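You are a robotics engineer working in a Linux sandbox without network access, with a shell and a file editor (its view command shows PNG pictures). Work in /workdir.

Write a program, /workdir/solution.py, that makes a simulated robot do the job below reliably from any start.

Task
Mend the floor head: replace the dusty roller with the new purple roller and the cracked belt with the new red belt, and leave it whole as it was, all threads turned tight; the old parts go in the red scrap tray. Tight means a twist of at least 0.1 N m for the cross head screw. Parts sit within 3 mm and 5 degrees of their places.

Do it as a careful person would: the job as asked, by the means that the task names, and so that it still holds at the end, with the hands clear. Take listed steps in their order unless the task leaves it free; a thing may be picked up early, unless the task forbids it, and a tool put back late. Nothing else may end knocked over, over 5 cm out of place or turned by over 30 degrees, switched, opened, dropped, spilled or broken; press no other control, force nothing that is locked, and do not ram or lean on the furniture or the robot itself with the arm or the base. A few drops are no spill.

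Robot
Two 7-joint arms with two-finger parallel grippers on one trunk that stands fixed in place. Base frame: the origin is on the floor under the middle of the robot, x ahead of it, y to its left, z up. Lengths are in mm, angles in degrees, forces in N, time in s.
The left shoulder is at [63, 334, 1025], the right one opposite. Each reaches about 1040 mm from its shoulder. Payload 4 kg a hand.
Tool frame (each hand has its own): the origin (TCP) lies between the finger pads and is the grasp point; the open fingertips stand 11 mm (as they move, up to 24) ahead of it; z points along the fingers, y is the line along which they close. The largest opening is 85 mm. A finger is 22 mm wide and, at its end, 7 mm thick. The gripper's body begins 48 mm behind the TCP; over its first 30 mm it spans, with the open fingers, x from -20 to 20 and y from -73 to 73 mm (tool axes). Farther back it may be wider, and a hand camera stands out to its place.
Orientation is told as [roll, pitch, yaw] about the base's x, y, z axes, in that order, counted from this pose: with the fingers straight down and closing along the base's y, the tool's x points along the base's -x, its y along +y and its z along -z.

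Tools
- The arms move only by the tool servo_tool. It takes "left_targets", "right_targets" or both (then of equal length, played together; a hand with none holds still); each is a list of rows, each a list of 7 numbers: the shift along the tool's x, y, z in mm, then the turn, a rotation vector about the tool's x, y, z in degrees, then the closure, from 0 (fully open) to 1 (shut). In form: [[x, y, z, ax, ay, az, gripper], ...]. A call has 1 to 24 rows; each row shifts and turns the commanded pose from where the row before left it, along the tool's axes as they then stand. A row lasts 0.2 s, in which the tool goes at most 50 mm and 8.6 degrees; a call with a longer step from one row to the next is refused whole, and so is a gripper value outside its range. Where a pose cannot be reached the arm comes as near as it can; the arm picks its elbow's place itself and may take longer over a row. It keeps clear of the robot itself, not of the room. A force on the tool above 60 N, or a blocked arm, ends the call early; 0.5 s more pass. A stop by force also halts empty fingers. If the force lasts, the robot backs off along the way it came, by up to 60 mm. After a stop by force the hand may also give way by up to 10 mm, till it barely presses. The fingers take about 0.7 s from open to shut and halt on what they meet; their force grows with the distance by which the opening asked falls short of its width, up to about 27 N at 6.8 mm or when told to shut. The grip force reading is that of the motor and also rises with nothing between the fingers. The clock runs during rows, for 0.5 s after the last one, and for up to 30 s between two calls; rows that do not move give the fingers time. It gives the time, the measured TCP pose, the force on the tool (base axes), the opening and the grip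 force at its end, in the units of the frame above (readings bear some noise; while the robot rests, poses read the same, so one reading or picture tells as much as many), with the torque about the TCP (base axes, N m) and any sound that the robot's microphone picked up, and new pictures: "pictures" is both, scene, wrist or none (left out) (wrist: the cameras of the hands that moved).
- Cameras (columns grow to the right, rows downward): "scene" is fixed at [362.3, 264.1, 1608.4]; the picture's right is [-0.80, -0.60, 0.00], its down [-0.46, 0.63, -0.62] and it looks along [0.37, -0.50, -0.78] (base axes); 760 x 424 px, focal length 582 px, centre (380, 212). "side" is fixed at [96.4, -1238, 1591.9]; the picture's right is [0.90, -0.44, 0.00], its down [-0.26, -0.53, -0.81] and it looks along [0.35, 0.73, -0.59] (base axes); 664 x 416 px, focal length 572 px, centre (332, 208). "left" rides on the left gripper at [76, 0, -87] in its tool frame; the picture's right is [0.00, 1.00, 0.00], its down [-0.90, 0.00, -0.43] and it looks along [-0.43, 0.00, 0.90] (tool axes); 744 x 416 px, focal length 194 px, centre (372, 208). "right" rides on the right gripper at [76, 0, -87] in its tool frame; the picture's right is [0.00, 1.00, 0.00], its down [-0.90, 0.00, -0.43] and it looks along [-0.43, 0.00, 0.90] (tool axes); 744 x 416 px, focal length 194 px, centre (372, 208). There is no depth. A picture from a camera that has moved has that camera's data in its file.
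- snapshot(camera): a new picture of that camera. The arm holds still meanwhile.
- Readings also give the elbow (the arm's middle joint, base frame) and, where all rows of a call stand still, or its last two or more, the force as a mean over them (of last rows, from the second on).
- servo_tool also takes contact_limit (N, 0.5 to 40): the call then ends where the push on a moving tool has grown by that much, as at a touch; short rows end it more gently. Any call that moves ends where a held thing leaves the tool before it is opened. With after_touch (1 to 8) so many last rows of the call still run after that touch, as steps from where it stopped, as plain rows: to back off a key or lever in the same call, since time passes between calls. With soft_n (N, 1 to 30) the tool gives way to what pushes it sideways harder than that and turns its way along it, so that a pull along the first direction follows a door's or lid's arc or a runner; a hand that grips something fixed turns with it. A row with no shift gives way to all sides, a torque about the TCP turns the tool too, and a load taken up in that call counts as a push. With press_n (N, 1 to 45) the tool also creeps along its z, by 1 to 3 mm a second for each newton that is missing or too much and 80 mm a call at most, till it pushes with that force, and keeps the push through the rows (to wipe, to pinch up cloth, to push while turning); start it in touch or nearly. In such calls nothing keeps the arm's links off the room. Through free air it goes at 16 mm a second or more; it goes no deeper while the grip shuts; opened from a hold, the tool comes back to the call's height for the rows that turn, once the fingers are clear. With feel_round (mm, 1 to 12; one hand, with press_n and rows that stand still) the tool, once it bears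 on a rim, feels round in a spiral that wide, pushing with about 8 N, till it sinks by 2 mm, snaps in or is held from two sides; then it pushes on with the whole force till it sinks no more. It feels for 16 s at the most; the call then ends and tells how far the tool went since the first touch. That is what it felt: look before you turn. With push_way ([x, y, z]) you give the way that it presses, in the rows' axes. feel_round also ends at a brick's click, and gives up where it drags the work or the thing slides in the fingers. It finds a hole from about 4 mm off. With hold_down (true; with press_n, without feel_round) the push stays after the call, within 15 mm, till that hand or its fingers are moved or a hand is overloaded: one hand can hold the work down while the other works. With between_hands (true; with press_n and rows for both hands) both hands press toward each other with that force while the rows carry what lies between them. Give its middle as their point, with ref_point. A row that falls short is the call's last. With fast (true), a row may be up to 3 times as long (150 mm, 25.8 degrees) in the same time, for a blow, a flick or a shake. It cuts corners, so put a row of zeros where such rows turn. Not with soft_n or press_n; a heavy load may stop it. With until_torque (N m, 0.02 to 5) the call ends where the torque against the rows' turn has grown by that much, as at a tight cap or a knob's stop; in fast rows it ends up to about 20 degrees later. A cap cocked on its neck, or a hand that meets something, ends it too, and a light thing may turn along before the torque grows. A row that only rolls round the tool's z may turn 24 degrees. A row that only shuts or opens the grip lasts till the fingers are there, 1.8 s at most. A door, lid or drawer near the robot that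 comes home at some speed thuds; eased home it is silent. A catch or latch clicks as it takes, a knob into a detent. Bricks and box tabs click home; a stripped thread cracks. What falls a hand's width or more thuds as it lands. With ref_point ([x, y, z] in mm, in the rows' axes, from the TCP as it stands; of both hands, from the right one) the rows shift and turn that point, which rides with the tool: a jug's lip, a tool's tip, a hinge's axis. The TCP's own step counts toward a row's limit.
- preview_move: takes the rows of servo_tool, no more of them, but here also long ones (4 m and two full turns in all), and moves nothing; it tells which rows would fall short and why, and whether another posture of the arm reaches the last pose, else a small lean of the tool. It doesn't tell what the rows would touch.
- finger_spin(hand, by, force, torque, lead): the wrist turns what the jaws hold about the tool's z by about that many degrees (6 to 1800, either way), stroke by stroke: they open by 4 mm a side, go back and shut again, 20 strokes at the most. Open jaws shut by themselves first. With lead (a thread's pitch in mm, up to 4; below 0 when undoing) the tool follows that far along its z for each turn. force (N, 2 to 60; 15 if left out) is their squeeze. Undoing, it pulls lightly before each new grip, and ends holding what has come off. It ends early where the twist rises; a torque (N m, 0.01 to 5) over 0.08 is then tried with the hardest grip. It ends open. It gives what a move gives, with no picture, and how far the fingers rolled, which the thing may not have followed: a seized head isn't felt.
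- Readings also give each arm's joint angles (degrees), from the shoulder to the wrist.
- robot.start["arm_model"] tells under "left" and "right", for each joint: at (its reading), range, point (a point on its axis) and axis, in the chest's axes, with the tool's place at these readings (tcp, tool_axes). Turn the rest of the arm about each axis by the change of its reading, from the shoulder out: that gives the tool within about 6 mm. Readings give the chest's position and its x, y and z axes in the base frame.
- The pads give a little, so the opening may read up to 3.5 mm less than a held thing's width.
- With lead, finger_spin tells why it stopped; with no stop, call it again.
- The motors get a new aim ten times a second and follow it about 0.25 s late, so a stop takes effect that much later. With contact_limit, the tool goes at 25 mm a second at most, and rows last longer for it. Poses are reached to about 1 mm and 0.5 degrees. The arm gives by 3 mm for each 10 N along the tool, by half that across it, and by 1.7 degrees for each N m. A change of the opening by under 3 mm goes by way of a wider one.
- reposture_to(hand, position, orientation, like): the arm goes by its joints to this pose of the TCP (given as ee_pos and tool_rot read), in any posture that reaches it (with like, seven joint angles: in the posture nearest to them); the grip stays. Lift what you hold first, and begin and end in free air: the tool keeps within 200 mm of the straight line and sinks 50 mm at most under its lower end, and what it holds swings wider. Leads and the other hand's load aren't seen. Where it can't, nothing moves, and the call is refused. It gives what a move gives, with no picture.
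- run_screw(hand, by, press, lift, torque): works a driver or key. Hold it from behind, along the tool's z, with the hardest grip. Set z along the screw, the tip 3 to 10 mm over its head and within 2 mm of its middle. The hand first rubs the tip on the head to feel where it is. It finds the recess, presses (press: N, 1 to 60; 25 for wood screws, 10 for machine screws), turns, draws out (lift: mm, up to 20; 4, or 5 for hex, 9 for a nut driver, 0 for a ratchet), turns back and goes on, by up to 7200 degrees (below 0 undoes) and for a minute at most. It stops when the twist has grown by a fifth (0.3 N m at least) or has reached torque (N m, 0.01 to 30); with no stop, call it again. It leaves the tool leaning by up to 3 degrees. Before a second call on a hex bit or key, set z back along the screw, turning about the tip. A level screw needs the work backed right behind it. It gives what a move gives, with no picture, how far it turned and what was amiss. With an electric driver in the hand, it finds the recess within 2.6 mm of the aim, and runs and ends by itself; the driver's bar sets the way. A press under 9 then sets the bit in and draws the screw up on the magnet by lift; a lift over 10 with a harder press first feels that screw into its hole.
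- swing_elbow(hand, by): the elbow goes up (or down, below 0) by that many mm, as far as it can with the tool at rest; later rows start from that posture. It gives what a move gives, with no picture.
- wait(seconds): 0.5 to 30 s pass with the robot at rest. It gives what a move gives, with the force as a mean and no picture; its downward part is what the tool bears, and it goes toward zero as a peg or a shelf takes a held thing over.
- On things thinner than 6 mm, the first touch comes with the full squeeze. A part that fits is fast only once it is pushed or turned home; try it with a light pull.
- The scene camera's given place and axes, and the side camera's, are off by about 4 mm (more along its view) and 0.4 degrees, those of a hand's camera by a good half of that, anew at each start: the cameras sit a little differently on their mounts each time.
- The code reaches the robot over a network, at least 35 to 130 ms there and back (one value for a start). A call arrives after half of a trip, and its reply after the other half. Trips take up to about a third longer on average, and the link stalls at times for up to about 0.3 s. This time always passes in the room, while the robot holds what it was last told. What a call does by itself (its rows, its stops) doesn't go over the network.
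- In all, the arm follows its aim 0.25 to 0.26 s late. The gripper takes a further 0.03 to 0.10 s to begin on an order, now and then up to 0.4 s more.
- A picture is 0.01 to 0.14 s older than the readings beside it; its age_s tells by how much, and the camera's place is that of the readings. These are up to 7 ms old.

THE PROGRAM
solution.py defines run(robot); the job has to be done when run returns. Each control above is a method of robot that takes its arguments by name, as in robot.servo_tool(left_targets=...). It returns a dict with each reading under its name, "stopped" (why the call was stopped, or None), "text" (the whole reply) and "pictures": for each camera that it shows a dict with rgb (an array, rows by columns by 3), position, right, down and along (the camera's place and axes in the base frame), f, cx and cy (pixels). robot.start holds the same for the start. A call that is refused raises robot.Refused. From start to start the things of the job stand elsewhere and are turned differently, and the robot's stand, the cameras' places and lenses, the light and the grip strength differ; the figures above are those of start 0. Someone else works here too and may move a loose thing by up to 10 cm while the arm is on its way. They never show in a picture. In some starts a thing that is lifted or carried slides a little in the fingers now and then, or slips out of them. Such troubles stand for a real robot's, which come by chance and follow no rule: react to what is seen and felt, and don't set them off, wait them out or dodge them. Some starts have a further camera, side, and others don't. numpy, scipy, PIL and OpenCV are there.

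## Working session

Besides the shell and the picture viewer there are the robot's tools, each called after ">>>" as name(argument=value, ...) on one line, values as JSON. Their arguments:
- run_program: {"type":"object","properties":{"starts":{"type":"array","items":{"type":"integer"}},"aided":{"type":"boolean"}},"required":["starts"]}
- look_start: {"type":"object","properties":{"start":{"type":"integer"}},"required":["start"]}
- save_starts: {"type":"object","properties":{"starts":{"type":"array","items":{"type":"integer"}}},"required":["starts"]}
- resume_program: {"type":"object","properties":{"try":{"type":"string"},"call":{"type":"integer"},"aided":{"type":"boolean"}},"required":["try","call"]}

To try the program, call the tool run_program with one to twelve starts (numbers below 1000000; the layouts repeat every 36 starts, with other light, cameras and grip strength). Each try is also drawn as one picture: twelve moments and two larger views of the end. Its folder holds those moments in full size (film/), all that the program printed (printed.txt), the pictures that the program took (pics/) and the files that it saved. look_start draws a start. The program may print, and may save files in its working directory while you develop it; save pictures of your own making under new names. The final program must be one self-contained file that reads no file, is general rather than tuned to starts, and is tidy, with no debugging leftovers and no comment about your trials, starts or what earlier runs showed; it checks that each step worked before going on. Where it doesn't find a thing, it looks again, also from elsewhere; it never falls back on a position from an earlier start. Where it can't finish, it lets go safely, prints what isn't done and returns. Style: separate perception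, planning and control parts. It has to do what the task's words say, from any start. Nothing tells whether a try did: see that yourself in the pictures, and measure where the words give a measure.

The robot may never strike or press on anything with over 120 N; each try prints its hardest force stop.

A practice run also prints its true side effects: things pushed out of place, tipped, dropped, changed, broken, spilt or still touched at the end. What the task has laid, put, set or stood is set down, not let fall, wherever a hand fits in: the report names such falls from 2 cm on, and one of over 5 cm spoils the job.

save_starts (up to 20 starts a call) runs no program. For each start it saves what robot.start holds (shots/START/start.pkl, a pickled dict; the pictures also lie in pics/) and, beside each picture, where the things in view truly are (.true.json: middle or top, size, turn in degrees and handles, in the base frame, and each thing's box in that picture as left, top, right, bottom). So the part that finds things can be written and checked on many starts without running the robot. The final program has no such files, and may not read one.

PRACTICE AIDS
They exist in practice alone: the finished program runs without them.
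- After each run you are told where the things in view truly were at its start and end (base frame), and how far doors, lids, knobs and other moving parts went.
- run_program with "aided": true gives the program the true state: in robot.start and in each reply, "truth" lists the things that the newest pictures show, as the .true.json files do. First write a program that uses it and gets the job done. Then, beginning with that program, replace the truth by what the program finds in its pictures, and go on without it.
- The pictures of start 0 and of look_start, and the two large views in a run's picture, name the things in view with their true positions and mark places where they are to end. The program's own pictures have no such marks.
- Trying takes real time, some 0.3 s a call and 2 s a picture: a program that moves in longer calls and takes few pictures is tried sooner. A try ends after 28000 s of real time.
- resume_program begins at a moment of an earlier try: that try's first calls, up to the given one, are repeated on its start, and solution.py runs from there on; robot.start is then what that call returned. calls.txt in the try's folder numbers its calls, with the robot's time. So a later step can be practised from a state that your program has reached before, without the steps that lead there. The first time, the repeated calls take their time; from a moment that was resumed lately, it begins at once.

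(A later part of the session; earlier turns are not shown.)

View /workdir/pics/m.png

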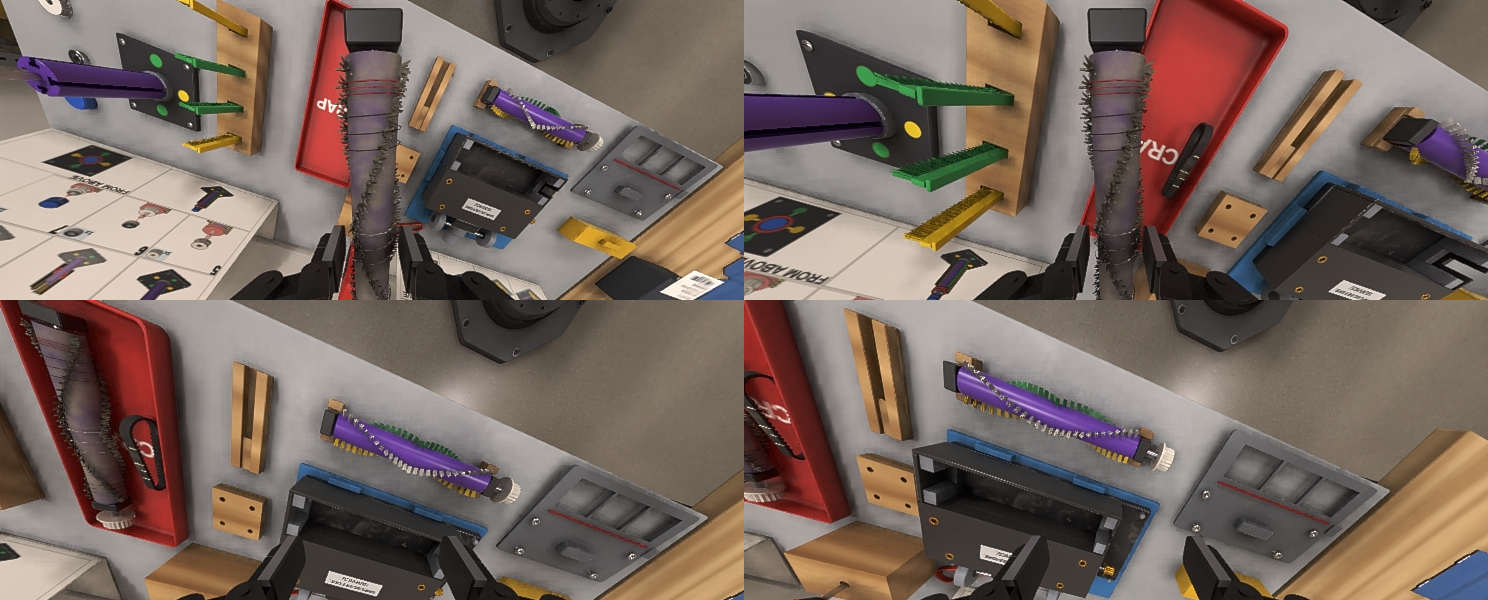

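```bash
cd /workdir; ls; wc src/*; cat src/a_head* src/b_shapes*
```

```text
dv.py
ed.py
h.py
last.sh
lg.sh
lib0.py
mk.py
mont.py
pics
rect.py
runs
scr.py
shots
sm.sh
solution.py
src
start0
t1.py
t10.py
t11.py
t2.py
t3.py
t4.py
t5.py
t6.py
t7.py
t8.py
t9.py
truth_tab.py
x.py
   89   351  2711 src/a_head.py
  138   775  5995 src/b_shapes.py
  311  2071 16074 src/c_perception.py
  216  1401 10875 src/d_planning.py
  154   713  6399 src/e_control.py
  517  2633 25376 src/f_job.py
   83   372  5341 src/x_dev.py
 1508  8316 72771 total
"""Mend the floor head: swap its roller and belt, close it and turn its screws tight.

Parts of this file: geometry, shapes of the things, perception, planning, control, the job.
Lengths are in mm, angles in degrees, forces in N. Poses are 4 x 4 matrices in the base frame.
"""
import itertools
from collections import namedtuple

import cv2
import numpy as np
from numpy.linalg import inv, norm
from scipy import ndimage
from scipy.spatial import cKDTree
from scipy.spatial.transform import Rotation


# ======================================================================================
# Geometry
# ======================================================================================

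def shift(x=0.0, y=0.0, z=0.0):
    pose = np.eye(4)
    pose[:3, 3] = x, y, z
    return pose


def turn(x=0.0, y=0.0, z=0.0):
    """The turn by a rotation vector."""
    pose = np.eye(4)
    pose[:3, :3] = cv2.Rodrigues(np.radians([float(x), float(y), float(z)]))[0]
    return pose


def nudge(six):
    return shift(*six[:3]) @ turn(*six[3:])


def place(pose):
    return pose[:3, 3].copy()


def attitude(pose):
    return shift(*-place(pose)) @ pose


def rotvec(pose):
    return Rotation.from_matrix(pose[:3, :3]).as_rotvec(degrees=True)


def heading(pose, axis=0):
    return np.degrees(np.arctan2(pose[1, axis], pose[0, axis]))


def apply(pose, points):
    return np.asarray(points, float) @ pose[:3, :3].T + pose[:3, 3]


def apart(a, b):
    """The distance and the angle between two poses."""
    return norm(place(a) - place(b)), norm(rotvec(inv(a) @ b))


DOWN = turn(y=180)
WRIST_SEAM = -25.0


def lean_and_yaw(pose):
    """Split a tool attitude into a level rotation vector and a yaw that never crosses the wrist's stop."""
    axis = np.cross([0, 0, -1], pose[:3, 2])
    lean = axis / max(norm(axis), 1e-9) * np.degrees(np.arctan2(norm(axis), -pose[2, 2]))
    yaw = heading(turn(*-lean) @ attitude(pose) @ DOWN)
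    return lean, (yaw - WRIST_SEAM) % 360 + WRIST_SEAM


def between(a, b, share):
    """The tool pose at a share of the way from a to b."""
    (lean_a, yaw_a), (lean_b, yaw_b) = lean_and_yaw(a), lean_and_yaw(b)
    return (shift(*(place(a) + share * (place(b) - place(a)))) @ turn(*(lean_a + share * (lean_b - lean_a)))
            @ turn(z=yaw_a + share * (yaw_b - yaw_a)) @ DOWN)


def steps(a, b, length, angle):
    """Tool poses from a (left out) to b, no more than a length and an angle apart."""
    (lean_a, yaw_a), (lean_b, yaw_b) = lean_and_yaw(a), lean_and_yaw(b)
    swing = norm(lean_b - lean_a) + abs(yaw_b - yaw_a)
    count = max(1, int(np.ceil(max(apart(a, b)[0] / length, swing / angle))))
    return [between(a, b, (i + 1) / count) for i in range(count)]


# ======================================================================================
# Shapes of the things, each in its own frame
# ======================================================================================

Box = namedtuple("Box", "pose half")
Patch = namedtuple("Patch", "colour parts")
# colour gives a thing away, shape is its coloured patches, screens are its parts that may hide them,
# solids stand for it in clearance checks and rests are the poses in which it can lie on a level.
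Kind = namedtuple("Kind", "name colour shape screens solids rests")


def box(x, y, z, frame=np.eye(4)):
    low, high = np.sort([x, y, z]).T
    return Box(frame @ shift(*(low + high) / 2), (high - low) / 2)


def moved(boxes, pose):
    return [Box(pose @ solid.pose, solid.half) for solid in boxes]


def corners(solid):
    return apply(solid.pose, np.array(list(itertools.product((-1, 1), repeat=3))) * solid.half)


def rounded(half_x, half_y, radius, z):
    """The corners of an upright prism with rounded edges."""
    angles = np.radians(np.arange(7.5, 360, 15))
    ring = np.c_[np.cos(angles), np.sin(angles)]
    ring = np.sign(ring) * [half_x - radius, half_y - radius] + radius * ring
    return np.array([[*point, height] for height in z for point in ring])


FULL_OPENING = 85.0
FINGERTIP = 24.0
CAMERA_ON_HAND = np.array([76.0, 0.0, -87.0])


def hand_boxes(opening):
    """The hand in its tool frame; the fingers come first."""
    half, back = opening / 2, 13 * (opening / FULL_OPENING) ** 3
    knuckle = np.array([half + 20, -16 - back])
    link = np.array([62, -65]) - knuckle
    boxes = []
    for side in (turn(), turn(z=180)):
        boxes += [box((-11, 11), (half, half + 7), (18 - back, FINGERTIP - back), side),
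                  box((-11, 11), (half, half + 13), (-12 - back, 18 - back), side),
                  box((-19, 19), (half, half + 23), (-50, -12 - back), side),
                  box((-15, 15), (0, norm(link)), (-22, 4),
                      side @ shift(0, *knuckle) @ turn(x=np.degrees(np.arctan2(link[1], link[0]))))]
    return boxes + [box((-18, 18), (-45, 45), (-90, -54)), box((-37, 37), (-45, 45), (-90, -65)),
                    box((-45, 45), (-45, 45), (-330, -90)),
                    box((-62, -40), (-18, 18), (-120, -85)), box((45, 100), (-25, 25), (-125, -85)),
                    box((35, 80), (-45, 45), (-175, -125))]


def belt_segments():
    """The belt round its two pulleys: the small one is at +x, and y runs along their axes."""
    sections = []
    for middle, radius, angles in ((-28.3, 15.7, np.linspace(84, 276, 9)), (35.3, 9.0, np.linspace(-84, 84, 6))):
        sections += [[[middle + r * np.cos(angle), y, r * np.sin(angle)]
                      for r in (radius - BELT_THICKNESS, radius) for y in (-BELT_WIDTH / 2, BELT_WIDTH / 2)]
                     for angle in np.radians(angles)]
    return [np.array(a + b) for a, b in zip(sections, sections[1:] + sections[:1])]


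def bristle_tufts(row):
    """The tufts of one of the roller's three V-shaped rows: white, yellow, green."""
    along = np.arange(-78.0, 79, 6)
    angles = np.radians(58.5 + 120 * row - 1.5 * np.abs(along))
    return np.c_[15.5 * np.sin(angles), along, 15.5 * np.cos(angles)]


# The head's frame lies in the middle of the housing's top; its y points to the belt, its x to the wheels.
HEAD_HEIGHT = 60.0
PLATE_SEAT = shift(30.5, -3, 0)
COVER_SEAT = shift(0, 124.6, 0)
ROLLER_SEAT = shift(-38, 2.2, -20)
BELT_SEAT = shift(-9.5, 119, -20)
SCREW_HEADS = np.array([[8.0, -86, 8], [56, -72, 8], [56, 63, 8], [8, 80, 8]])
DRIVER_TIP = np.array([0.0, 0.0, -136.0])
BIT_POINT = 1.4
DRIVER_BAR = np.array([0.0, 0.0, -34.0])
ROLLER_WIDTH = 37.0
BELT_WIDTH = 9.0
BELT_THICKNESS = 3.1

PLATE = Kind(
    "sole plate", "red",
    [Patch("red", [corners(box((-42.4, -39.5), (-78.4, 90.6), (5.1, 7)))])],
    [box((-8.5, 8.5), (-23.5, 23.5), (0, 17.5))],
    [box((-99, 38), (-97, 113), (-10, 12)), box((-8, 8), (-23, 23), (0, 17))],
    [shift(z=4), shift(z=HEAD_HEIGHT)])
COVER = Kind(
    "belt cover", "yellow",
    [Patch("yellowish", [corners(box((-67.7, 67.7), (-23.1, 18.1), (-42.4, 2.5))),
                         corners(box((-18, 18), (-6, 6), (0, 13.8)))])],
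    [],
    [box((-68, 68), (-23, 18), (-42, 3)), box((-18, 18), (-6, 6), (0, 14))],
    [shift(z=42), shift(z=HEAD_HEIGHT)])
HEAD = Kind(
    "floor head", "yellow",
    [Patch("yellowish", [apply(COVER_SEAT, part) for part in COVER.shape[0].parts]),
     Patch("red", [apply(PLATE_SEAT, part) for part in PLATE.shape[0].parts])],
    [box((-69, 69), (-101, 104), (-50, 1)), box((-9, 9), (90, 113), (0, 8)), box((-69, 69), (95, 104), (0, 5)),
     *moved(PLATE.screens, PLATE_SEAT)],
    [box((-68, 68), (-100, 101), (-60, 0)), box((-56, 50), (101, 126), (-60, -6)),
     box((70, 122), (-69, -55), (-50, 4)), box((70, 122), (55, 69), (-50, 4)), box((68, 102), (-55, 55), (-40, -5)),
     box((68, 142), (-22, 22), (-45, 0))],
    [shift(z=HEAD_HEIGHT)])
ROLLER = Kind(
    "new roller", "purple",
    [Patch("purple", [apply(turn(x=90), rounded(12, 12, 12, (-84.6, 84.6)))])],
    [],
    [box((-17, 17), (-97, 123), (-17, 17))],
    [shift(z=20) @ turn(z=90)])
BELT = Kind(
    "new belt", "red",
    [Patch("red", belt_segments())],
    [],
    [box((-44, 44), (-4.5, 4.5), (-14, 14))],
    [shift(z=4.5) @ turn(x=90), shift(z=12.4) @ turn(y=6.3), shift(z=21)])
DRIVER = Kind(
    "screwdriver", "red",
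    [Patch("red", [np.vstack([rounded(20, 20.3, 5.4, (-20, 81)), rounded(17, 17.3, 2, (-23, 84))])])],
    [],
    [box((-21, 21), (-21, 21), (-48, 84)), box((-3, 3), (-3, 3), (-136, -48))],
    [shift(z=142)])
DRIVER_STAND = box((-35, 35), (-50, 50), (-142, -72))
OLD_ROLLER = ROLLER._replace(name="dusty roller")
OLD_BELT = BELT._replace(name="cracked belt")
TRAY = Kind(
    "scrap tray", "red",
    [Patch("red", [np.vstack([rounded(127.5, 55, 8, (24,)), rounded(124.5, 52, 8, (0,))])])],
    [],
    [box((-128, 128), (-55, 55), (0, 24))],
    [shift()])
```

```bash
cd /workdir; cat src/c_perception*
```

```text
# ======================================================================================
# Perception
# ======================================================================================

Fit = namedtuple("Fit", "pose share count")

# For each colour: a mix of the channels that falls across the thing's outline, and a test for its pixels.
COLOURS = {
    "red": ((1, -2, 1), lambda r, g, b: (r - np.maximum(g, b) > 0.25 * r + 4) & (r - 2 * g + b > 0.2 * r)),
    "yellow": ((0, 1, -1), lambda r, g, b: (g - b > 0.5 * g + 4) & (g > 0.66 * r) & (g < 1.05 * r)),
    "yellowish": ((0, 1, -1), lambda r, g, b: (g - b > 0.2 * g + 4) & (g > 0.6 * r) & (g < 1.05 * r)),
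    "purple": ((1, -2, 1), lambda r, g, b: (b - g > 0.3 * b + 4) & (r - g > 0.08 * b) & (b > r)),
    "green": ((-1, 2, -1), lambda r, g, b: (g - r > 0.3 * g + 3) & (g - b > 0.15 * g)),
}


class View:
    """A hand camera's picture with the camera's pose and the boxes that may stand in its way."""

    def __init__(self, picture, hand, blockers):
        rgb = picture["rgb"].astype(np.float32)
        self.told = np.eye(4)
        self.told[:3] = np.column_stack([picture[key] for key in ("right", "down", "along", "position")])
        self.focal, self.centre = picture["f"], np.array([picture["cx"], picture["cy"]]) - 0.5
        self.size = np.array(rgb.shape[1::-1])
        self.hand, self.blockers = hand, blockers
        bright = rgb.max(2)
        greys = rgb[(np.ptp(rgb, axis=2) < 0.25 * bright) & (bright > 60) & (bright < 250)]
        cast = np.median(greys / greys.mean(1, keepdims=True), axis=0) if len(greys) else np.ones(3, np.float32)
        self.rgb = cv2.GaussianBlur(rgb / cast, (0, 0), 0.6)
        self.layers = {}

    @property
    def camera(self):
        return self.hand.base_fix @ self.told @ self.hand.mount_fix

    def layer(self, colour):
        """The colour's contrast picture and its mask."""
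        if colour not in self.layers:
            mix, test = COLOURS[colour]
            self.layers[colour] = self.rgb @ np.float32(mix), test(*cv2.split(self.rgb)).astype(np.float32)
        return self.layers[colour]

    def project(self, points):
        local = apply(inv(self.camera), points)
        return self.centre + self.focal * local[..., :2] / np.maximum(local[..., 2:], 5.0)

    def on_level(self, pixels, height):
        rays = np.c_[(pixels - self.centre) / self.focal, np.ones(len(pixels))] @ self.camera[:3, :3].T
        return place(self.camera) + rays * (height - self.camera[2, 3]) / np.minimum(rays[:, 2:], -1e-3)

    def shows(self, points, blockers=()):
        """Which of the points lie in the picture with nothing known in front of them."""
        pixels = self.project(points)
        shown = np.all((pixels > 3) & (pixels < self.size - 4), axis=1)
        for solid in [*self.blockers, *blockers]:
            into = inv(solid.pose)
            eye = apply(into, place(self.camera))
            rays = apply(into, points) - eye + 1e-9
            first, second = (-solid.half - eye) / rays, (solid.half - eye) / rays
            enter, leave = np.minimum(first, second).max(1), np.maximum(first, second).min(1)
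            shown &= ~((enter < leave) & (enter < 1) & (enter > 0))
        return shown


def sample(picture, pixels):
    pixels = np.float32(pixels)
    return cv2.remap(picture, pixels[..., 0], pixels[..., 1], cv2.INTER_LINEAR, borderMode=cv2.BORDER_REPLICATE)


def draw(view, parts, pose, zoom=1):
    """The silhouette of convex parts, and the corners round each part's own outline."""
    canvas = np.zeros(view.size[::-1] * zoom, np.uint8)
    pixels = np.float32(view.project(apply(pose, np.concatenate(parts))))
    rims = []
    for part, spots in zip(parts, np.split(pixels, np.cumsum([len(part) for part in parts]))):
        rim = cv2.convexHull(spots, returnPoints=False)[:, 0]
        cv2.fillConvexPoly(canvas, np.int32(np.round(spots[rim] * zoom * 16)), 1, shift=4)
        rims.append(part[rim])
    return canvas, rims


def outline(view, parts, pose, blockers):
    """Points of a thing that lie on its visible silhouette, and their outward directions in the picture."""
    canvas, rims = draw(view, parts, pose, zoom=2)
    starts, ends = np.concatenate(rims), np.concatenate([np.roll(rim, -1, axis=0) for rim in rims])
    runs = view.project(apply(pose, ends)) - view.project(apply(pose, starts))
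    lengths = np.clip(norm(runs, axis=1), 1e-6, 400)
    marks = np.interp(np.arange(1, lengths.sum(), 2.0), np.append(0, np.cumsum(lengths)), np.arange(len(runs) + 1))
    edge = np.minimum(marks.astype(int), len(runs) - 1)
    points = starts[edge] + (marks - edge)[:, None] * (ends - starts)[edge]
    normals = (runs[:, ::-1] * [1, -1] / np.maximum(norm(runs, axis=1), 1e-6)[:, None])[edge]
    shown = view.shows(apply(pose, points), blockers)
    points, normals = points[shown], normals[shown]
    beside = view.project(apply(pose, points))[:, None] + normals[:, None] * [[1.0], [2.5]]
    beside = np.int32(np.round(2 * beside))
    free = ~canvas[beside[..., 1], beside[..., 0]].any(1)
    return points[free], normals[free]


def edge_offsets(view, colour, pixels, normals, reach):
    """How far along each normal the colour ends; nan where it does not."""
    contrast, mask = view.layer(colour)
    along = np.arange(-reach - 2.5, reach + 2.6, 0.5)
    lines = pixels[:, None] + along[:, None] * normals[:, None]
    profile, inside = sample(contrast, lines), sample(mask, lines)
    fall = profile[:, 3:-5] - profile[:, 5:-3]
    before, here, after = fall[:, :-2], fall[:, 1:-1], fall[:, 2:]
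    usable = (here >= before) & (here >= after) & (here > 4) & (inside[:, 3:-7] > 0.3) & (inside[:, 10:] < 0.5)
    best = np.argmax(usable * np.sqrt(np.abs(here)) * np.exp(-(along[5:-5] / reach) ** 2), axis=1)
    pick = np.arange(len(best)), best
    peak = 0.25 * (before[pick] - after[pick]) / np.minimum(before[pick] - 2 * here[pick] + after[pick], -1e-6)
    return np.where(usable[pick], along[5:-5][best] + peak, np.nan)


def outline_errors(view, shape, pose, blockers, reach):
    """The outline's errors in pixels, and their slopes by the thing's pose and by the camera's mount."""
    errors, slopes = [np.zeros(0)], [np.zeros((0, 12))]
    to_camera = inv(view.camera) @ pose
    for patch in shape:
        points, normals = outline(view, patch.parts, pose, blockers)
        if len(points):
            errors.append(edge_offsets(view, patch.colour, view.project(apply(pose, points)), normals, reach))
            local = apply(to_camera, points)
            grade = np.c_[normals, -(normals * local[:, :2]).sum(1) / local[:, 2]] * view.focal / local[:, 2:]
            own = grade @ to_camera[:3, :3]
            slopes.append(np.c_[own, np.radians(np.cross(points, own)), -grade, np.radians(np.cross(grade, local))])
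    return np.concatenate(errors), np.concatenate(slopes)


def fit(views, kind, pose, spread, blockers=(), reach=10, calibrate=False):
    """Lay a thing's outline on the colour edges in the views.

    spread tells how far each of the six freedoms may leave the first guess.
    calibrate corrects the camera's mount as well.
    """
    hand, guess = views[0].hand, pose
    stiffness = 1 / np.maximum([*spread, *np.multiply(calibrate, [2.5, 2.5, 2.5, 0.25, 0.25, 0.25])], 1e-4) ** 2
    for span in (reach, reach, reach, 0.6 * reach, 0.6 * reach, 3, 3, 2, 2, 2):
        span = max(2, round(span))
        found = [outline_errors(view, kind.shape, pose, [*blockers, *moved(kind.screens, pose)], span) for view in views]
        errors, slopes = map(np.concatenate, zip(*found))
        seen = ~np.isnan(errors)
        weighted = slopes[seen].T / (1 + (errors[seen] / (0.4 * span)) ** 2) ** 2
        gone = inv(guess) @ pose
        drift = np.concatenate([place(gone), rotvec(gone), place(hand.mount_fix), rotvec(hand.mount_fix)])
        drift[6:] *= calibrate
        step = np.linalg.solve(weighted @ slopes[seen] + np.diag(stiffness), weighted @ errors[seen] - stiffness * drift)
        pose = pose @ nudge(step[:6])
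        if calibrate:
            hand.mount_fix = hand.mount_fix @ nudge(step[6:])
    count = int((np.abs(errors[seen]) < 1.2).sum())
    return Fit(pose, count / max(len(errors), 1), count)


def merit(found):
    return found.count * found.share ** 2


def convincing(found):
    return found is not None and found.share > 0.5 and found.count > 50


def blobs(view, colour):
    """The pixels of each patch of a colour; small gaps are bridged."""
    mask = view.layer(colour)[1] > 0
    labels, count = ndimage.label(ndimage.binary_dilation(mask, iterations=3 if colour == "purple" else 1))
    patches = [np.argwhere(mask & (labels == label))[:, ::-1] for label in range(1, count + 1)]
    return [pixels[::1 + len(pixels) // 400] for pixels in patches if len(pixels) > 40]


def overlap(view, patch, pose, blockers):
    """How well a patch's silhouette covers its colour and nothing more, from 0 to 1."""
    if not view.shows(apply(pose, [np.concatenate(patch.parts).mean(0)]), blockers)[0]:
        return 0.0
    canvas = draw(view, patch.parts, pose)[0]
    left, top, width, height = cv2.boundingRect(canvas)
    window = np.s_[max(top - 8, 0):top + height + 8, max(left - 8, 0):left + width + 8]
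    drawn, seen = (cv2.GaussianBlur(np.float32(layer[window]), (0, 0), 2)
                   for layer in (canvas, view.layer(patch.colour)[1]))
    return np.minimum(drawn, seen).sum() / (np.maximum(drawn, seen)[drawn > 1e-3].sum() + 50)


def guesses(view, kind, level):
    """Poses in which a thing that lies on a level would give rise to a blob of the view."""
    points = np.concatenate(kind.shape[0].parts)
    middle, length = (points.min(0) + points.max(0)) / 2, np.ptp(points, axis=0).max()
    for pixels, rest in itertools.product(blobs(view, kind.colour), kind.rests):
        spots = view.on_level(pixels, level + apply(rest, middle)[2])[:, :2]
        centre, sides, angle = cv2.minAreaRect(np.float32(spots))
        if 0.4 * length < max(sides) < 3 * length and norm(centre - view.camera[:2, 3]) < 500:
            for yaw in angle + np.arange(0, 360, 90):
                pose = turn(z=yaw) @ rest
                yield shift(*(centre - apply(pose, middle)[:2]), level) @ pose


def search(views, kind, levels, blockers=()):
    """The best fit of a thing anywhere in the views, or None."""
    poses = [pose for view in views for level in levels for pose in guesses(view, kind, level)]
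    poses.sort(key=lambda pose: -sum(overlap(view, patch, pose, blockers) for view in views for patch in kind.shape))
    chosen = []
    for pose in poses:
        if len(chosen) < 12 and all(max(apart(pose, other)) > 10 for other in chosen):
            chosen.append(pose)
    return max((fit(views, kind, pose, lying_spread(pose), blockers) for pose in chosen), key=merit, default=None)


def lying_spread(pose):
    """The freedoms of a thing that lies on a level, in its own axes."""
    upright = np.abs(pose[2, :3]) > 0.7
    return [*np.where(upright, 5, 20), *np.where(upright, 10, 0.02)]


def bristle_match(view, pose):
    """How well the roller's bristle rows lie on their colours and break up the purple of its body."""
    eye = apply(inv(pose), place(view.camera))[::2]
    purple = view.layer("purple")[0]
    body = np.percentile(sample(purple, view.project(apply(pose, bristle_tufts(0) * [0, 1, 0]))), 70) + 1
    match = 0.0
    for row, colour in enumerate((None, "yellow", "green")):
        tufts = bristle_tufts(row)
        rays = (eye - tufts[:, ::2]) / norm(eye - tufts[:, ::2], axis=1, keepdims=True)
        in_line = np.abs(tufts[:, 0] * rays[:, 1] - tufts[:, 2] * rays[:, 0]) < 11
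        in_front = (tufts[:, ::2] * rays).sum(1) > 0
        shown, pixels = view.shows(apply(pose, tufts)), view.project(apply(pose, tufts))
        match += 2 * (0.6 - np.clip(sample(purple, pixels).ravel() / body, 0, 1))[shown & in_line & in_front].sum()
        if colour:
            match += (sample(view.layer(colour)[1], pixels).ravel() - 0.5)[shown & (in_front | ~in_line)].sum()
    return match


def rolled(views, pose, flips=(0, 180)):
    """Turn a fitted roller end for end and about its axis till its bristle rows match."""
    def match(candidate):
        return sum(bristle_match(view, candidate) for view in views)

    pose = max((pose @ turn(z=flip) @ turn(y=roll) for flip in flips for roll in range(0, 360, 4)), key=match)
    return max((pose @ turn(y=roll) for roll in np.arange(-4, 4.1, 0.5)), key=match)


def aimed_by_bit(view, pose):
    """Swing the held driver's pose about its grip till the bit is where it shows against the yellow cover."""
    along, across = np.meshgrid(np.arange(-20, 24, 0.1), np.arange(-8, 8.1, 0.2), indexing="ij")
    rgb = sample(view.rgb, view.project(apply(pose, DRIVER_TIP + np.dstack([along, across, 0 * along]))))
    yellow = (rgb[..., 1] - rgb[..., 2]) / (rgb[..., 1] + 1)
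    steel = yellow < 0.6 * np.percentile(yellow, 70)
    widths = steel.sum(1)
    full = np.median(widths[-50:])
    narrow = np.flatnonzero(widths < 9)
    if not 15 < full < 50 or not len(narrow):
        return None
    x, y = along[narrow[-1], 0] - BIT_POINT, across[narrow[-1]:][steel[narrow[-1]:]].mean()
    return pose @ turn(*np.degrees(np.array([-y, x]) / DRIVER_TIP[2]))


def locate(views, kind, table, blockers, last):
    """The pose of a thing that lies about, or None; last is where it was last known to be."""
    fits = [search(views, kind, [table], blockers)]
    if last is not None:
        fits.append(fit(views, kind, last, (10, 10, 10, 3, 3 * (kind is not ROLLER), 5), blockers))
    found = max(filter(convincing, fits), key=merit, default=None)
    if found is None:
        return None
    if kind is DRIVER:
        return fit(views, kind, shift(*place(found.pose)), (10, 10, 5, 0, 0, 0), blockers).pose
    return rolled(views, found.pose) if kind is ROLLER else found.pose


def still_there(view, kind, pose, table, blockers):
    """Whether a view shows a thing at a pose, and not better anywhere else."""
    here = fit([view], kind, pose, (1.5, 1.5, 1.5, 0, 0, 0), blockers, reach=4)
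    elsewhere = search([view], kind, [table], blockers)
    if convincing(elsewhere) and apart(elsewhere.pose, pose)[0] > 15 and merit(elsewhere) > 1.3 * merit(here):
        return False
    return here.share > 0.35


def in_fingers(view, kind, pose, tool, pinched):
    """The fit of a held thing. It may have slid and swung between the pads; a pinched one may also sit askew."""
    pads = tool @ shift(z=FINGERTIP - 6)
    grip = inv(pads) @ pose
    held = kind._replace(shape=[Patch(colour, [apply(grip, part) for part in parts]) for colour, parts in kind.shape],
                         screens=moved(kind.screens, grip))
    starts = ((0, 0), (-30, 0), (-12, 0), (12, 0), (30, 0), (0, -20), (0, -8), (0, 8), (0, 20))
    fits = [fit([view], held, pads @ shift(x=slide) @ turn(y=swing), (6, pinched, 3, 3 * pinched, 5, 3 * pinched))
            for slide, swing in starts]
    best = max(fits, key=lambda found: merit(found) * (1.15 if found is fits[0] else 1))
    return best._replace(pose=best.pose @ grip)


def driver_in_fingers(view, pose):
    """The held driver's pose, or None: its body tells how deep it sits in the fingers, its bit how it leans."""
    for depths in ((0, -6, 6, 12), (0,)):
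        body = max((fit([view], DRIVER, pose @ shift(z=depth), (0.1, 0.5, 6, 0, 0, 0)) for depth in depths), key=merit)
        pose = aimed_by_bit(view, body.pose)
        if pose is None:
            break
    return pose


def bare_table(views, points, blockers):
    """Which points on the table are free of wood, mats and the like in at least one view."""
    bare = np.zeros(points.shape[:2], bool)
    for view in views:
        rgb = sample(view.rgb, view.project(points))
        tint = np.ptp(rgb, axis=2)
        plain = (tint < 0.25 * rgb.max(2)) | (rgb[..., 1] - rgb.min(2) < 0.25 * tint)
        bare |= plain & view.shows(points.reshape(-1, 3), blockers).reshape(bare.shape)
    return ndimage.binary_opening(bare)
```

```bash
cd /workdir; cat src/d_planning* src/e_control*
```

```text
# ======================================================================================
# Planning
# ======================================================================================

# tool is the tool's pose in the thing's frame; cost ranks grasps that are equally clear.
# cant is the angle by which the pads meet the thing askew, and by which they then set it straight.
Grasp = namedtuple("Grasp", "tool opening width cost cant", defaults=[0])

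SHOULDERS = {"left": np.array([60.0, 330.0, 1025.0]), "right": np.array([60.0, -330.0, 1025.0])}
WRIST = np.array([0.0, 0.0, -309.5])
ARM_LENGTH = 728.0
CELL = 3.0
MAP_CORNER = np.array([-190.0, -420.0])
MAP_CELLS = (145, 300)
CLUTTER_HEIGHT = 22.0
BELT_HOLD = (10, -9.5)


def overreach(side, tool):
    return max(norm(apply(tool, WRIST) - SHOULDERS[side]) - ARM_LENGTH, 0.0)


def skin(boxes, spacing=14.0):
    """Points all over the faces of boxes."""
    points = []
    for solid in boxes:
        axes = [np.linspace(-1, 1, 2 + int(2 * half / spacing)) for half in solid.half]
        grid = np.stack(np.meshgrid(*axes), -1).reshape(-1, 3)
        points.append(apply(solid.pose, grid[np.abs(grid).max(1) == 1] * solid.half))
    return np.concatenate(points)


def distance(points, solid):
    """The least distance of points from a box; below zero inside it."""
    beyond = np.abs(apply(inv(solid.pose), points)) - solid.half
    return (norm(np.maximum(beyond, 0), axis=1) + np.minimum(beyond.max(1), 0)).min()


class Bench:
    """What is known of the work place: the head, the things about it and the bare table."""

    def __init__(self, head):
        self.head = head
        self.table = head[2, 3] - HEAD_HEIGHT
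        self.fixtures = moved(HEAD.solids, head)
        self.things = {}
        self.failed_grasps = []
        self.room = np.full(MAP_CELLS, 100.0)

    def note(self, kind, pose):
        self.things[kind.name] = kind, pose

    def forget(self, kind):
        self.things.pop(kind.name, None)

    def pose(self, kind):
        return self.things.get(kind.name, (kind, None))[1]

    def map_table(self, views):
        """Note how far each cell of the table is from the nearest one that is not bare."""
        cells = np.moveaxis(np.indices(MAP_CELLS), 0, -1) * CELL + MAP_CORNER
        points = apply(self.head, np.dstack([cells, np.full(MAP_CELLS, -HEAD_HEIGHT)]))
        bare = bare_table(views, points, self.fixtures)
        self.room = CELL * (ndimage.distance_transform_edt(bare) - ndimage.distance_transform_edt(~bare))

    def room_at(self, points):
        cells = (apply(inv(self.head), points)[..., :2] - MAP_CORNER) / CELL
        return ndimage.map_coordinates(self.room, np.moveaxis(cells, -1, 0), order=1)

    def solids(self, without=None):
        return self.fixtures + [solid for kind, pose in self.things.values() if kind is not without
                                for solid in moved(kind.solids, pose)]

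    def backdrop(self):
        """The space behind the work, where leaflets lean, is kept out of."""
        backs = [apply(inv(self.head) @ pose, corners(solid))[:, 0].max()
                 for kind, pose in self.things.values() if kind is not DRIVER for solid in kind.solids]
        frame = self.head @ shift(max([155.0, *backs]), 0, -HEAD_HEIGHT) @ turn(y=20)
        return box((0, 200), (-900, 900), (0, 330), frame)

    def clearance(self, points, without=None):
        return min(distance(points, solid) for solid in self.solids(without) + [self.backdrop()])

    def route(self, side, start, goal, body):
        """Poses that lead up, across and down to a goal, no higher than the things on the way call for."""
        points, routes = skin(body, 25), []
        for height, detour in itertools.product(range(60, 340, 20), (False, True)):
            stops = [shift(z=max(self.table + height - end[2, 3], 0)) @ end for end in (start, goal)]
            if detour:
                _, y, z = (place(stops[0]) + place(stops[1])) / 2
                stops[1:1] = [shift(self.head[0, 3] - 70, y, z) @ attitude(end) for end in stops]
            tools = stops[:1] + [tool for a, b in zip(stops, stops[1:]) for tool in steps(a, b, 20, 10)]
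            swept = np.concatenate([apply(tool, points) for tool in tools])
            gap = min(self.clearance(swept), swept[:, 2].min() - self.table - CLUTTER_HEIGHT, 12)
            gap -= 3 * max(overreach(side, tool) for tool in tools)
            routes.append((gap + 3 * min(gap - 5, 0) - height / 40 - detour / 4, stops + [goal]))
            if gap >= 12:
                break
        return max(routes, key=lambda route: route[0])[1]

    def vantage(self, point, aside, body):
        """A clear pose of the right hand from which its camera looks down on a point."""
        points = skin(body, 25)
        for back, height in itertools.product((30, 80, 130, 180), (230, 280, 330, 380)):
            tool = (shift(point[0] - back, point[1] + aside, self.table + height) @ turn(y=-back / 10)
                    @ turn(z=20) @ DOWN @ shift(*-CAMERA_ON_HAND))
            if not overreach("right", tool) and self.clearance(apply(tool, points)) > 20:
                break
        return tool

    def ranked(self, kind, pose, grasps):
        """The grasps in reach of the right hand, the clearest and cheapest first."""
        def worth(grasp):
            tool, hand = pose @ grasp.tool, skin(hand_boxes(grasp.opening))
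            points = np.concatenate([apply(tool @ shift(z=-back), hand) for back in (0, 30, 60)])
            gap = self.clearance(points, kind)
            room = self.room_at(points[points[:, 2] < self.table + CLUTTER_HEIGHT]).min(initial=4)
            repeats = sum(np.exp(-np.hypot(*apart(tool, failed)) / 25) for failed in self.failed_grasps)
            return min(gap, 8) / 2 + 2 * min(gap - 2, 0) + max(room, -4) - grasp.cost - 5 * repeats

        return sorted((grasp for grasp in grasps if not overreach("right", pose @ grasp.tool)), key=worth, reverse=True)

    def meetings(self, tools, giver):
        """Those tool poses that keep a taking hand clear of the giving one and of the bench, the clearest first."""
        def gap(tool):
            points = apply(tool, skin(hand_boxes(28)[8:]))
            return min(self.clearance(points), *(distance(points, solid) for solid in giver))

        return sorted((tool for tool in tools if gap(tool) > 5), key=gap, reverse=True)

    def parking(self, kind, grip):
        """Poses on the bare table beside the head where the right hand can leave a thing, the best first."""
        def footprint(solid):
            return skin([Box(solid.pose, solid.half * (np.abs(solid.pose[2, :3]) < 0.7))], 10)

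        taken = cKDTree(np.concatenate([footprint(solid) for solid in self.solids(kind)])[:, :2])
        x, y = np.mgrid[-170:131:10, 180:421:10].reshape(2, -1)
        spots, places = apply(self.head, np.c_[x, y, np.full(len(x), -HEAD_HEIGHT)]), []
        rest = min(kind.rests, key=lambda rest: (rest @ inv(grip))[2, 2] + rest[2, 3] / 100)
        for yaw in range(-180, 180, 15):
            pose = turn(z=heading(self.head) + yaw) @ rest
            points = spots[:, None] + footprint(moved(kind.solids, pose)[0])
            room = np.minimum(self.room_at(points), 145 - apply(inv(self.head), points)[..., 0]).min(1)
            gap = taken.query(points[..., :2], distance_upper_bound=45)[0].min(1)
            liking = -y / 3 if kind is ROLLER else y / 60 - x / 30
            worth = np.minimum(room, 20) + np.minimum(gap, 45) - abs(yaw) / 15 + liking
            places += [(worth[i], shift(*spots[i]) @ pose) for i in np.flatnonzero((room > 3) & (gap > 14))]
        places.sort(key=lambda entry: -entry[0])
        hand = apply(inv(grip), skin(hand_boxes(50)))
        return (pose for _, pose in places
                if not overreach("right", pose @ inv(grip)) and self.clearance(apply(pose, hand), kind) > 8)


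def canted(angle):
    """The move of the tool that leans it sideways about its fingertips."""
    return shift(z=FINGERTIP - 4) @ turn(x=angle) @ shift(z=4 - FINGERTIP)


def belt_grasps(pose):
    """On the faces of a belt that stands; on one run of a belt that lies flat, with a finger inside the loop."""
    grasps = []
    for pitch, yaw in itertools.product((0, -10, 10, -20, 20, -30, 30), (180, 0)):
        fingers = (shift(z=11 * abs(np.sin(np.radians(pitch)))) @ turn(y=pitch) @ turn(z=yaw) @ DOWN
                   @ shift(z=-FINGERTIP))
        if abs(pose[2, 1]) < 0.7:
            upright = turn(x=0 if pose[2, 2] > 0 else 180)
            for (x, z), cant in itertools.product((BELT_HOLD, (-15, -9), (-22, 5), (0, 2), (20, 0)), (0, -12, 12)):
                cost = abs(pitch) / 10 + abs(cant) / 8 + 3 * (yaw == 0 or (x, z) != BELT_HOLD)
                grasps.append(Grasp(upright @ shift(x, 0, z) @ fingers @ canted(cant), 20, BELT_WIDTH, cost, cant))
            continue
        level = inv(pose) @ shift(*place(pose)) @ turn(z=heading(pose))
        for x, side, lean in itertools.product((-19, -8, 3, 12), (-1, 1), (0, 10, 20)):
            run = level @ shift(x, side * (11.2 - 0.105 * x), -8) @ turn(z=-6 * side)
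            cant = lean * side * (1 if yaw == 0 else -1)
            cost = abs(pitch) / 12 + lean / 8 + (x + 19) / 15
            grasps.append(Grasp(run @ fingers @ canted(cant), 12 - (x + 19) / 10 + lean / 10, BELT_THICKNESS, cost, cant))
    return grasps


def fit_for_pulleys(grip):
    """Whether a belt is held so that the fingers pass between the pulleys."""
    x, _, z = apply(inv(grip), (0, 0, FINGERTIP))
    return grip[2, 2] < -0.92 and abs(x - BELT_HOLD[0]) < 5 and -14 < z < 0


def belt_end_holds(end):
    """Tool poses on the faces of the belt's small end (1) or big end (-1), at a slant that leaves the rest free."""
    return [shift(35 if end > 0 else -30) @ turn(y=90 * end + slant) @ turn(z=yaw) @ DOWN @ shift(z=-FINGERTIP)
            for slant in (-40, 40) for yaw in (0, 180)]


def unrolled(pose):
    """A roller's pose without its roll, and how far its square end blocks are from level."""
    roll = np.degrees(np.arctan2(-pose[2, 0], pose[2, 2]))
    return pose @ turn(y=-roll), (roll + 45) % 90 - 45


def roller_grasps(pose):
    """Round the roller's middle, leaning with its end blocks as far as the table allows."""
    level, roll = unrolled(pose)
    lean = inv(pose) @ level @ shift(y=9) @ turn(y=np.clip(roll, -17, 17))
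    return [Grasp(lean @ turn(z=yaw) @ DOWN @ shift(z=-18.5), 50, ROLLER_WIDTH, cost) for yaw, cost in ((90, 0), (270, 2))]


def plate_grasps(_):
    return [Grasp(shift(z=29) @ turn(z=yaw) @ DOWN, 32, 16, cost) for yaw, cost in ((90, 0), (270, 6))]


def cover_grasps(_):
    return [Grasp(shift(z=27.5) @ turn(z=yaw) @ DOWN, 28, 12, cost) for yaw, cost in ((180, 0), (0, 6))]


def driver_grasps(_):
    return [Grasp(turn(y=-55) @ DOWN @ shift(z=-6), 70, 42, 0)]


# ======================================================================================
# Control
# ======================================================================================

# grip is the held thing's pose in the tool frame.
Load = namedtuple("Load", "kind grip width")


class Setback(Exception):
    """A step did not work; it may be tried again."""


class Stuck(Setback):
    """A gripped thing does not come away."""


class Link:
    """The robot with its newest readings."""

    def __init__(self, robot):
        self.robot = robot
        self.reply = robot.start

    def ask(self, control, **arguments):
        try:
            return getattr(self.robot, control)(**arguments)
        except self.robot.Refused as refusal:
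            raise Setback(f"the robot refused a call ({refusal})") from None

    def act(self, control, **arguments):
        self.reply = self.ask(control, **arguments)
        return self.reply


class Hand:
    """One arm. Its rows are relative to the commanded pose, so that pose is tracked as the aim."""

    def __init__(self, link, side):
        self.link, self.side = link, side
        self.mount_fix, self.base_fix = np.eye(4), np.eye(4)
        self.aim = self.pose
        self.closure = 1 - min(self.width, FULL_OPENING) / FULL_OPENING
        self.load = None
        self.strained = False

    def reading(self, name):
        return np.array(self.link.reply[f"{self.side}_{name}"], float)

    @property
    def pose(self):
        roll, pitch, yaw = self.reading("tool_rot")
        return self.base_fix @ shift(*self.reading("ee_pos")) @ turn(z=yaw) @ turn(y=pitch) @ turn(x=roll) @ DOWN

    @property
    def width(self):
        return max(float(self.reading("gripper_width")), 0.0)

    @property
    def load_pose(self):
        return self.pose @ self.load.grip

    @load_pose.setter
    def load_pose(self, pose):
        self.load = self.load._replace(grip=inv(self.pose) @ pose)

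    @property
    def lost_load(self):
        return self.load is not None and self.width < 0.5 * self.load.width

    def body(self):
        """The hand and its load as boxes in the tool frame."""
        return hand_boxes(self.width) + (moved(self.load.kind.solids, self.load.grip) if self.load else [])

    def holding_at(self, pose):
        """The tool pose that brings the load to a pose."""
        return pose @ inv(self.load.grip)

    def rows(self, poses):
        moves = [inv(a) @ b for a, b in zip([self.aim] + poses, poses)]
        return {f"{self.side}_targets": [[*map(float, place(move)), *map(float, rotvec(move)), float(self.closure)]
                                         for move in moves]}

    def path(self, targets, pace, swing):
        legs = [steps(a, b, pace, swing) for a, b in zip((self.aim,) + targets, targets) if max(apart(a, b)) > 0.01]
        return list(itertools.chain(*legs)) or [targets[-1]]

    def reaches(self, *targets):
        return "every row is in reach" in self.link.ask("preview_move", **self.rows(self.path(targets, 150, 40)))["text"]

    def play(self, poses, **options):
        """Run up to 24 rows; tell whether they were ended early."""
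        start = self.aim
        reply = self.link.act("servo_tool", **self.rows(poses), **options)
        stopped, text = bool(reply["stopped"]), reply["text"]
        if "on the row's line" in text:
            line = [pose for a, b in zip([start] + poses, poses) for pose in [a] + steps(a, b, 0.2, 0.2)]
            self.aim = min(line, key=lambda pose: np.hypot(*apart(pose, self.pose)))
        elif stopped or "out of reach" in text or "press_n" in options:
            self.aim, self.strained = self.pose, "press_n" in options
        elif self.strained:
            self.aim, self.strained = self.pose, False
        else:
            self.aim = poses[-1]
        if self.load and ("left the tool" in text or self.lost_load):
            raise Setback(f"the {self.load.kind.name} slipped out of the fingers")
        if "out of reach" in text:
            raise Setback(f"the {self.side} arm fell short of a pose")
        if stopped and not options:
            raise Setback(f"the {self.side} arm was stopped ({reply['stopped']})")
        return stopped

    def move(self, *targets, pace=40.0, swing=8.0, touch=None, opening=None, settle=2):
        """Go through poses at a pace in mm a row; with touch (N), stop at a contact and tell whether there was one."""
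        if opening is not None:
            self.closure = 1 - opening / FULL_OPENING
        poses = self.path(targets, pace, swing)
        poses += [poses[-1]] * settle
        options = {"contact_limit": touch} if touch else {}
        return any(self.play(poses[i:i + 24], **options) for i in range(0, len(poses), 24))

    def shove(self, x=0.0, y=0.0, z=0.0, **options):
        """Move along the base's axes."""
        return self.move(shift(x, y, z) @ self.aim, **options)

    def home_in(self, *targets, point=(0.0, 0.0, FINGERTIP), **options):
        """Go through poses one by one, each time taking out what a point of the tool has missed its place by."""
        for target in targets:
            self.aim = shift(*(apply(self.pose, point) - apply(self.aim, point))) @ self.aim
            if self.move(target, settle=1, **options):
                return True
        return False

    def press(self, force, rows, swivel=0.0, **options):
        """Push down with a force for some rows, each of which may turn the tool about the vertical."""
        poses = [shift(*place(self.aim)) @ turn(z=swivel * (row + 1)) @ attitude(self.aim) for row in range(rows)]
        return self.play(poses, press_n=force, push_way=[-float(part) for part in self.aim[2, :3]], **options)

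    def grip(self, kind, pose, width):
        """Shut the fingers on a thing of a known width."""
        self.move(self.aim, opening=0, settle=1)
        if not -min(3.5, width / 2) < self.width - width < 3.5:
            raise Setback(f"the fingers missed the {kind.name}")
        self.load = Load(kind, inv(self.pose) @ pose, self.width)

    def spread(self, opening):
        """Set the opening of empty fingers."""
        if not self.load and abs(self.width - min(opening, FULL_OPENING)) > 1:
            self.move(self.aim, opening=min(opening, FULL_OPENING), settle=0)

    def release(self, opening):
        self.load = None
        self.spread(opening)
```

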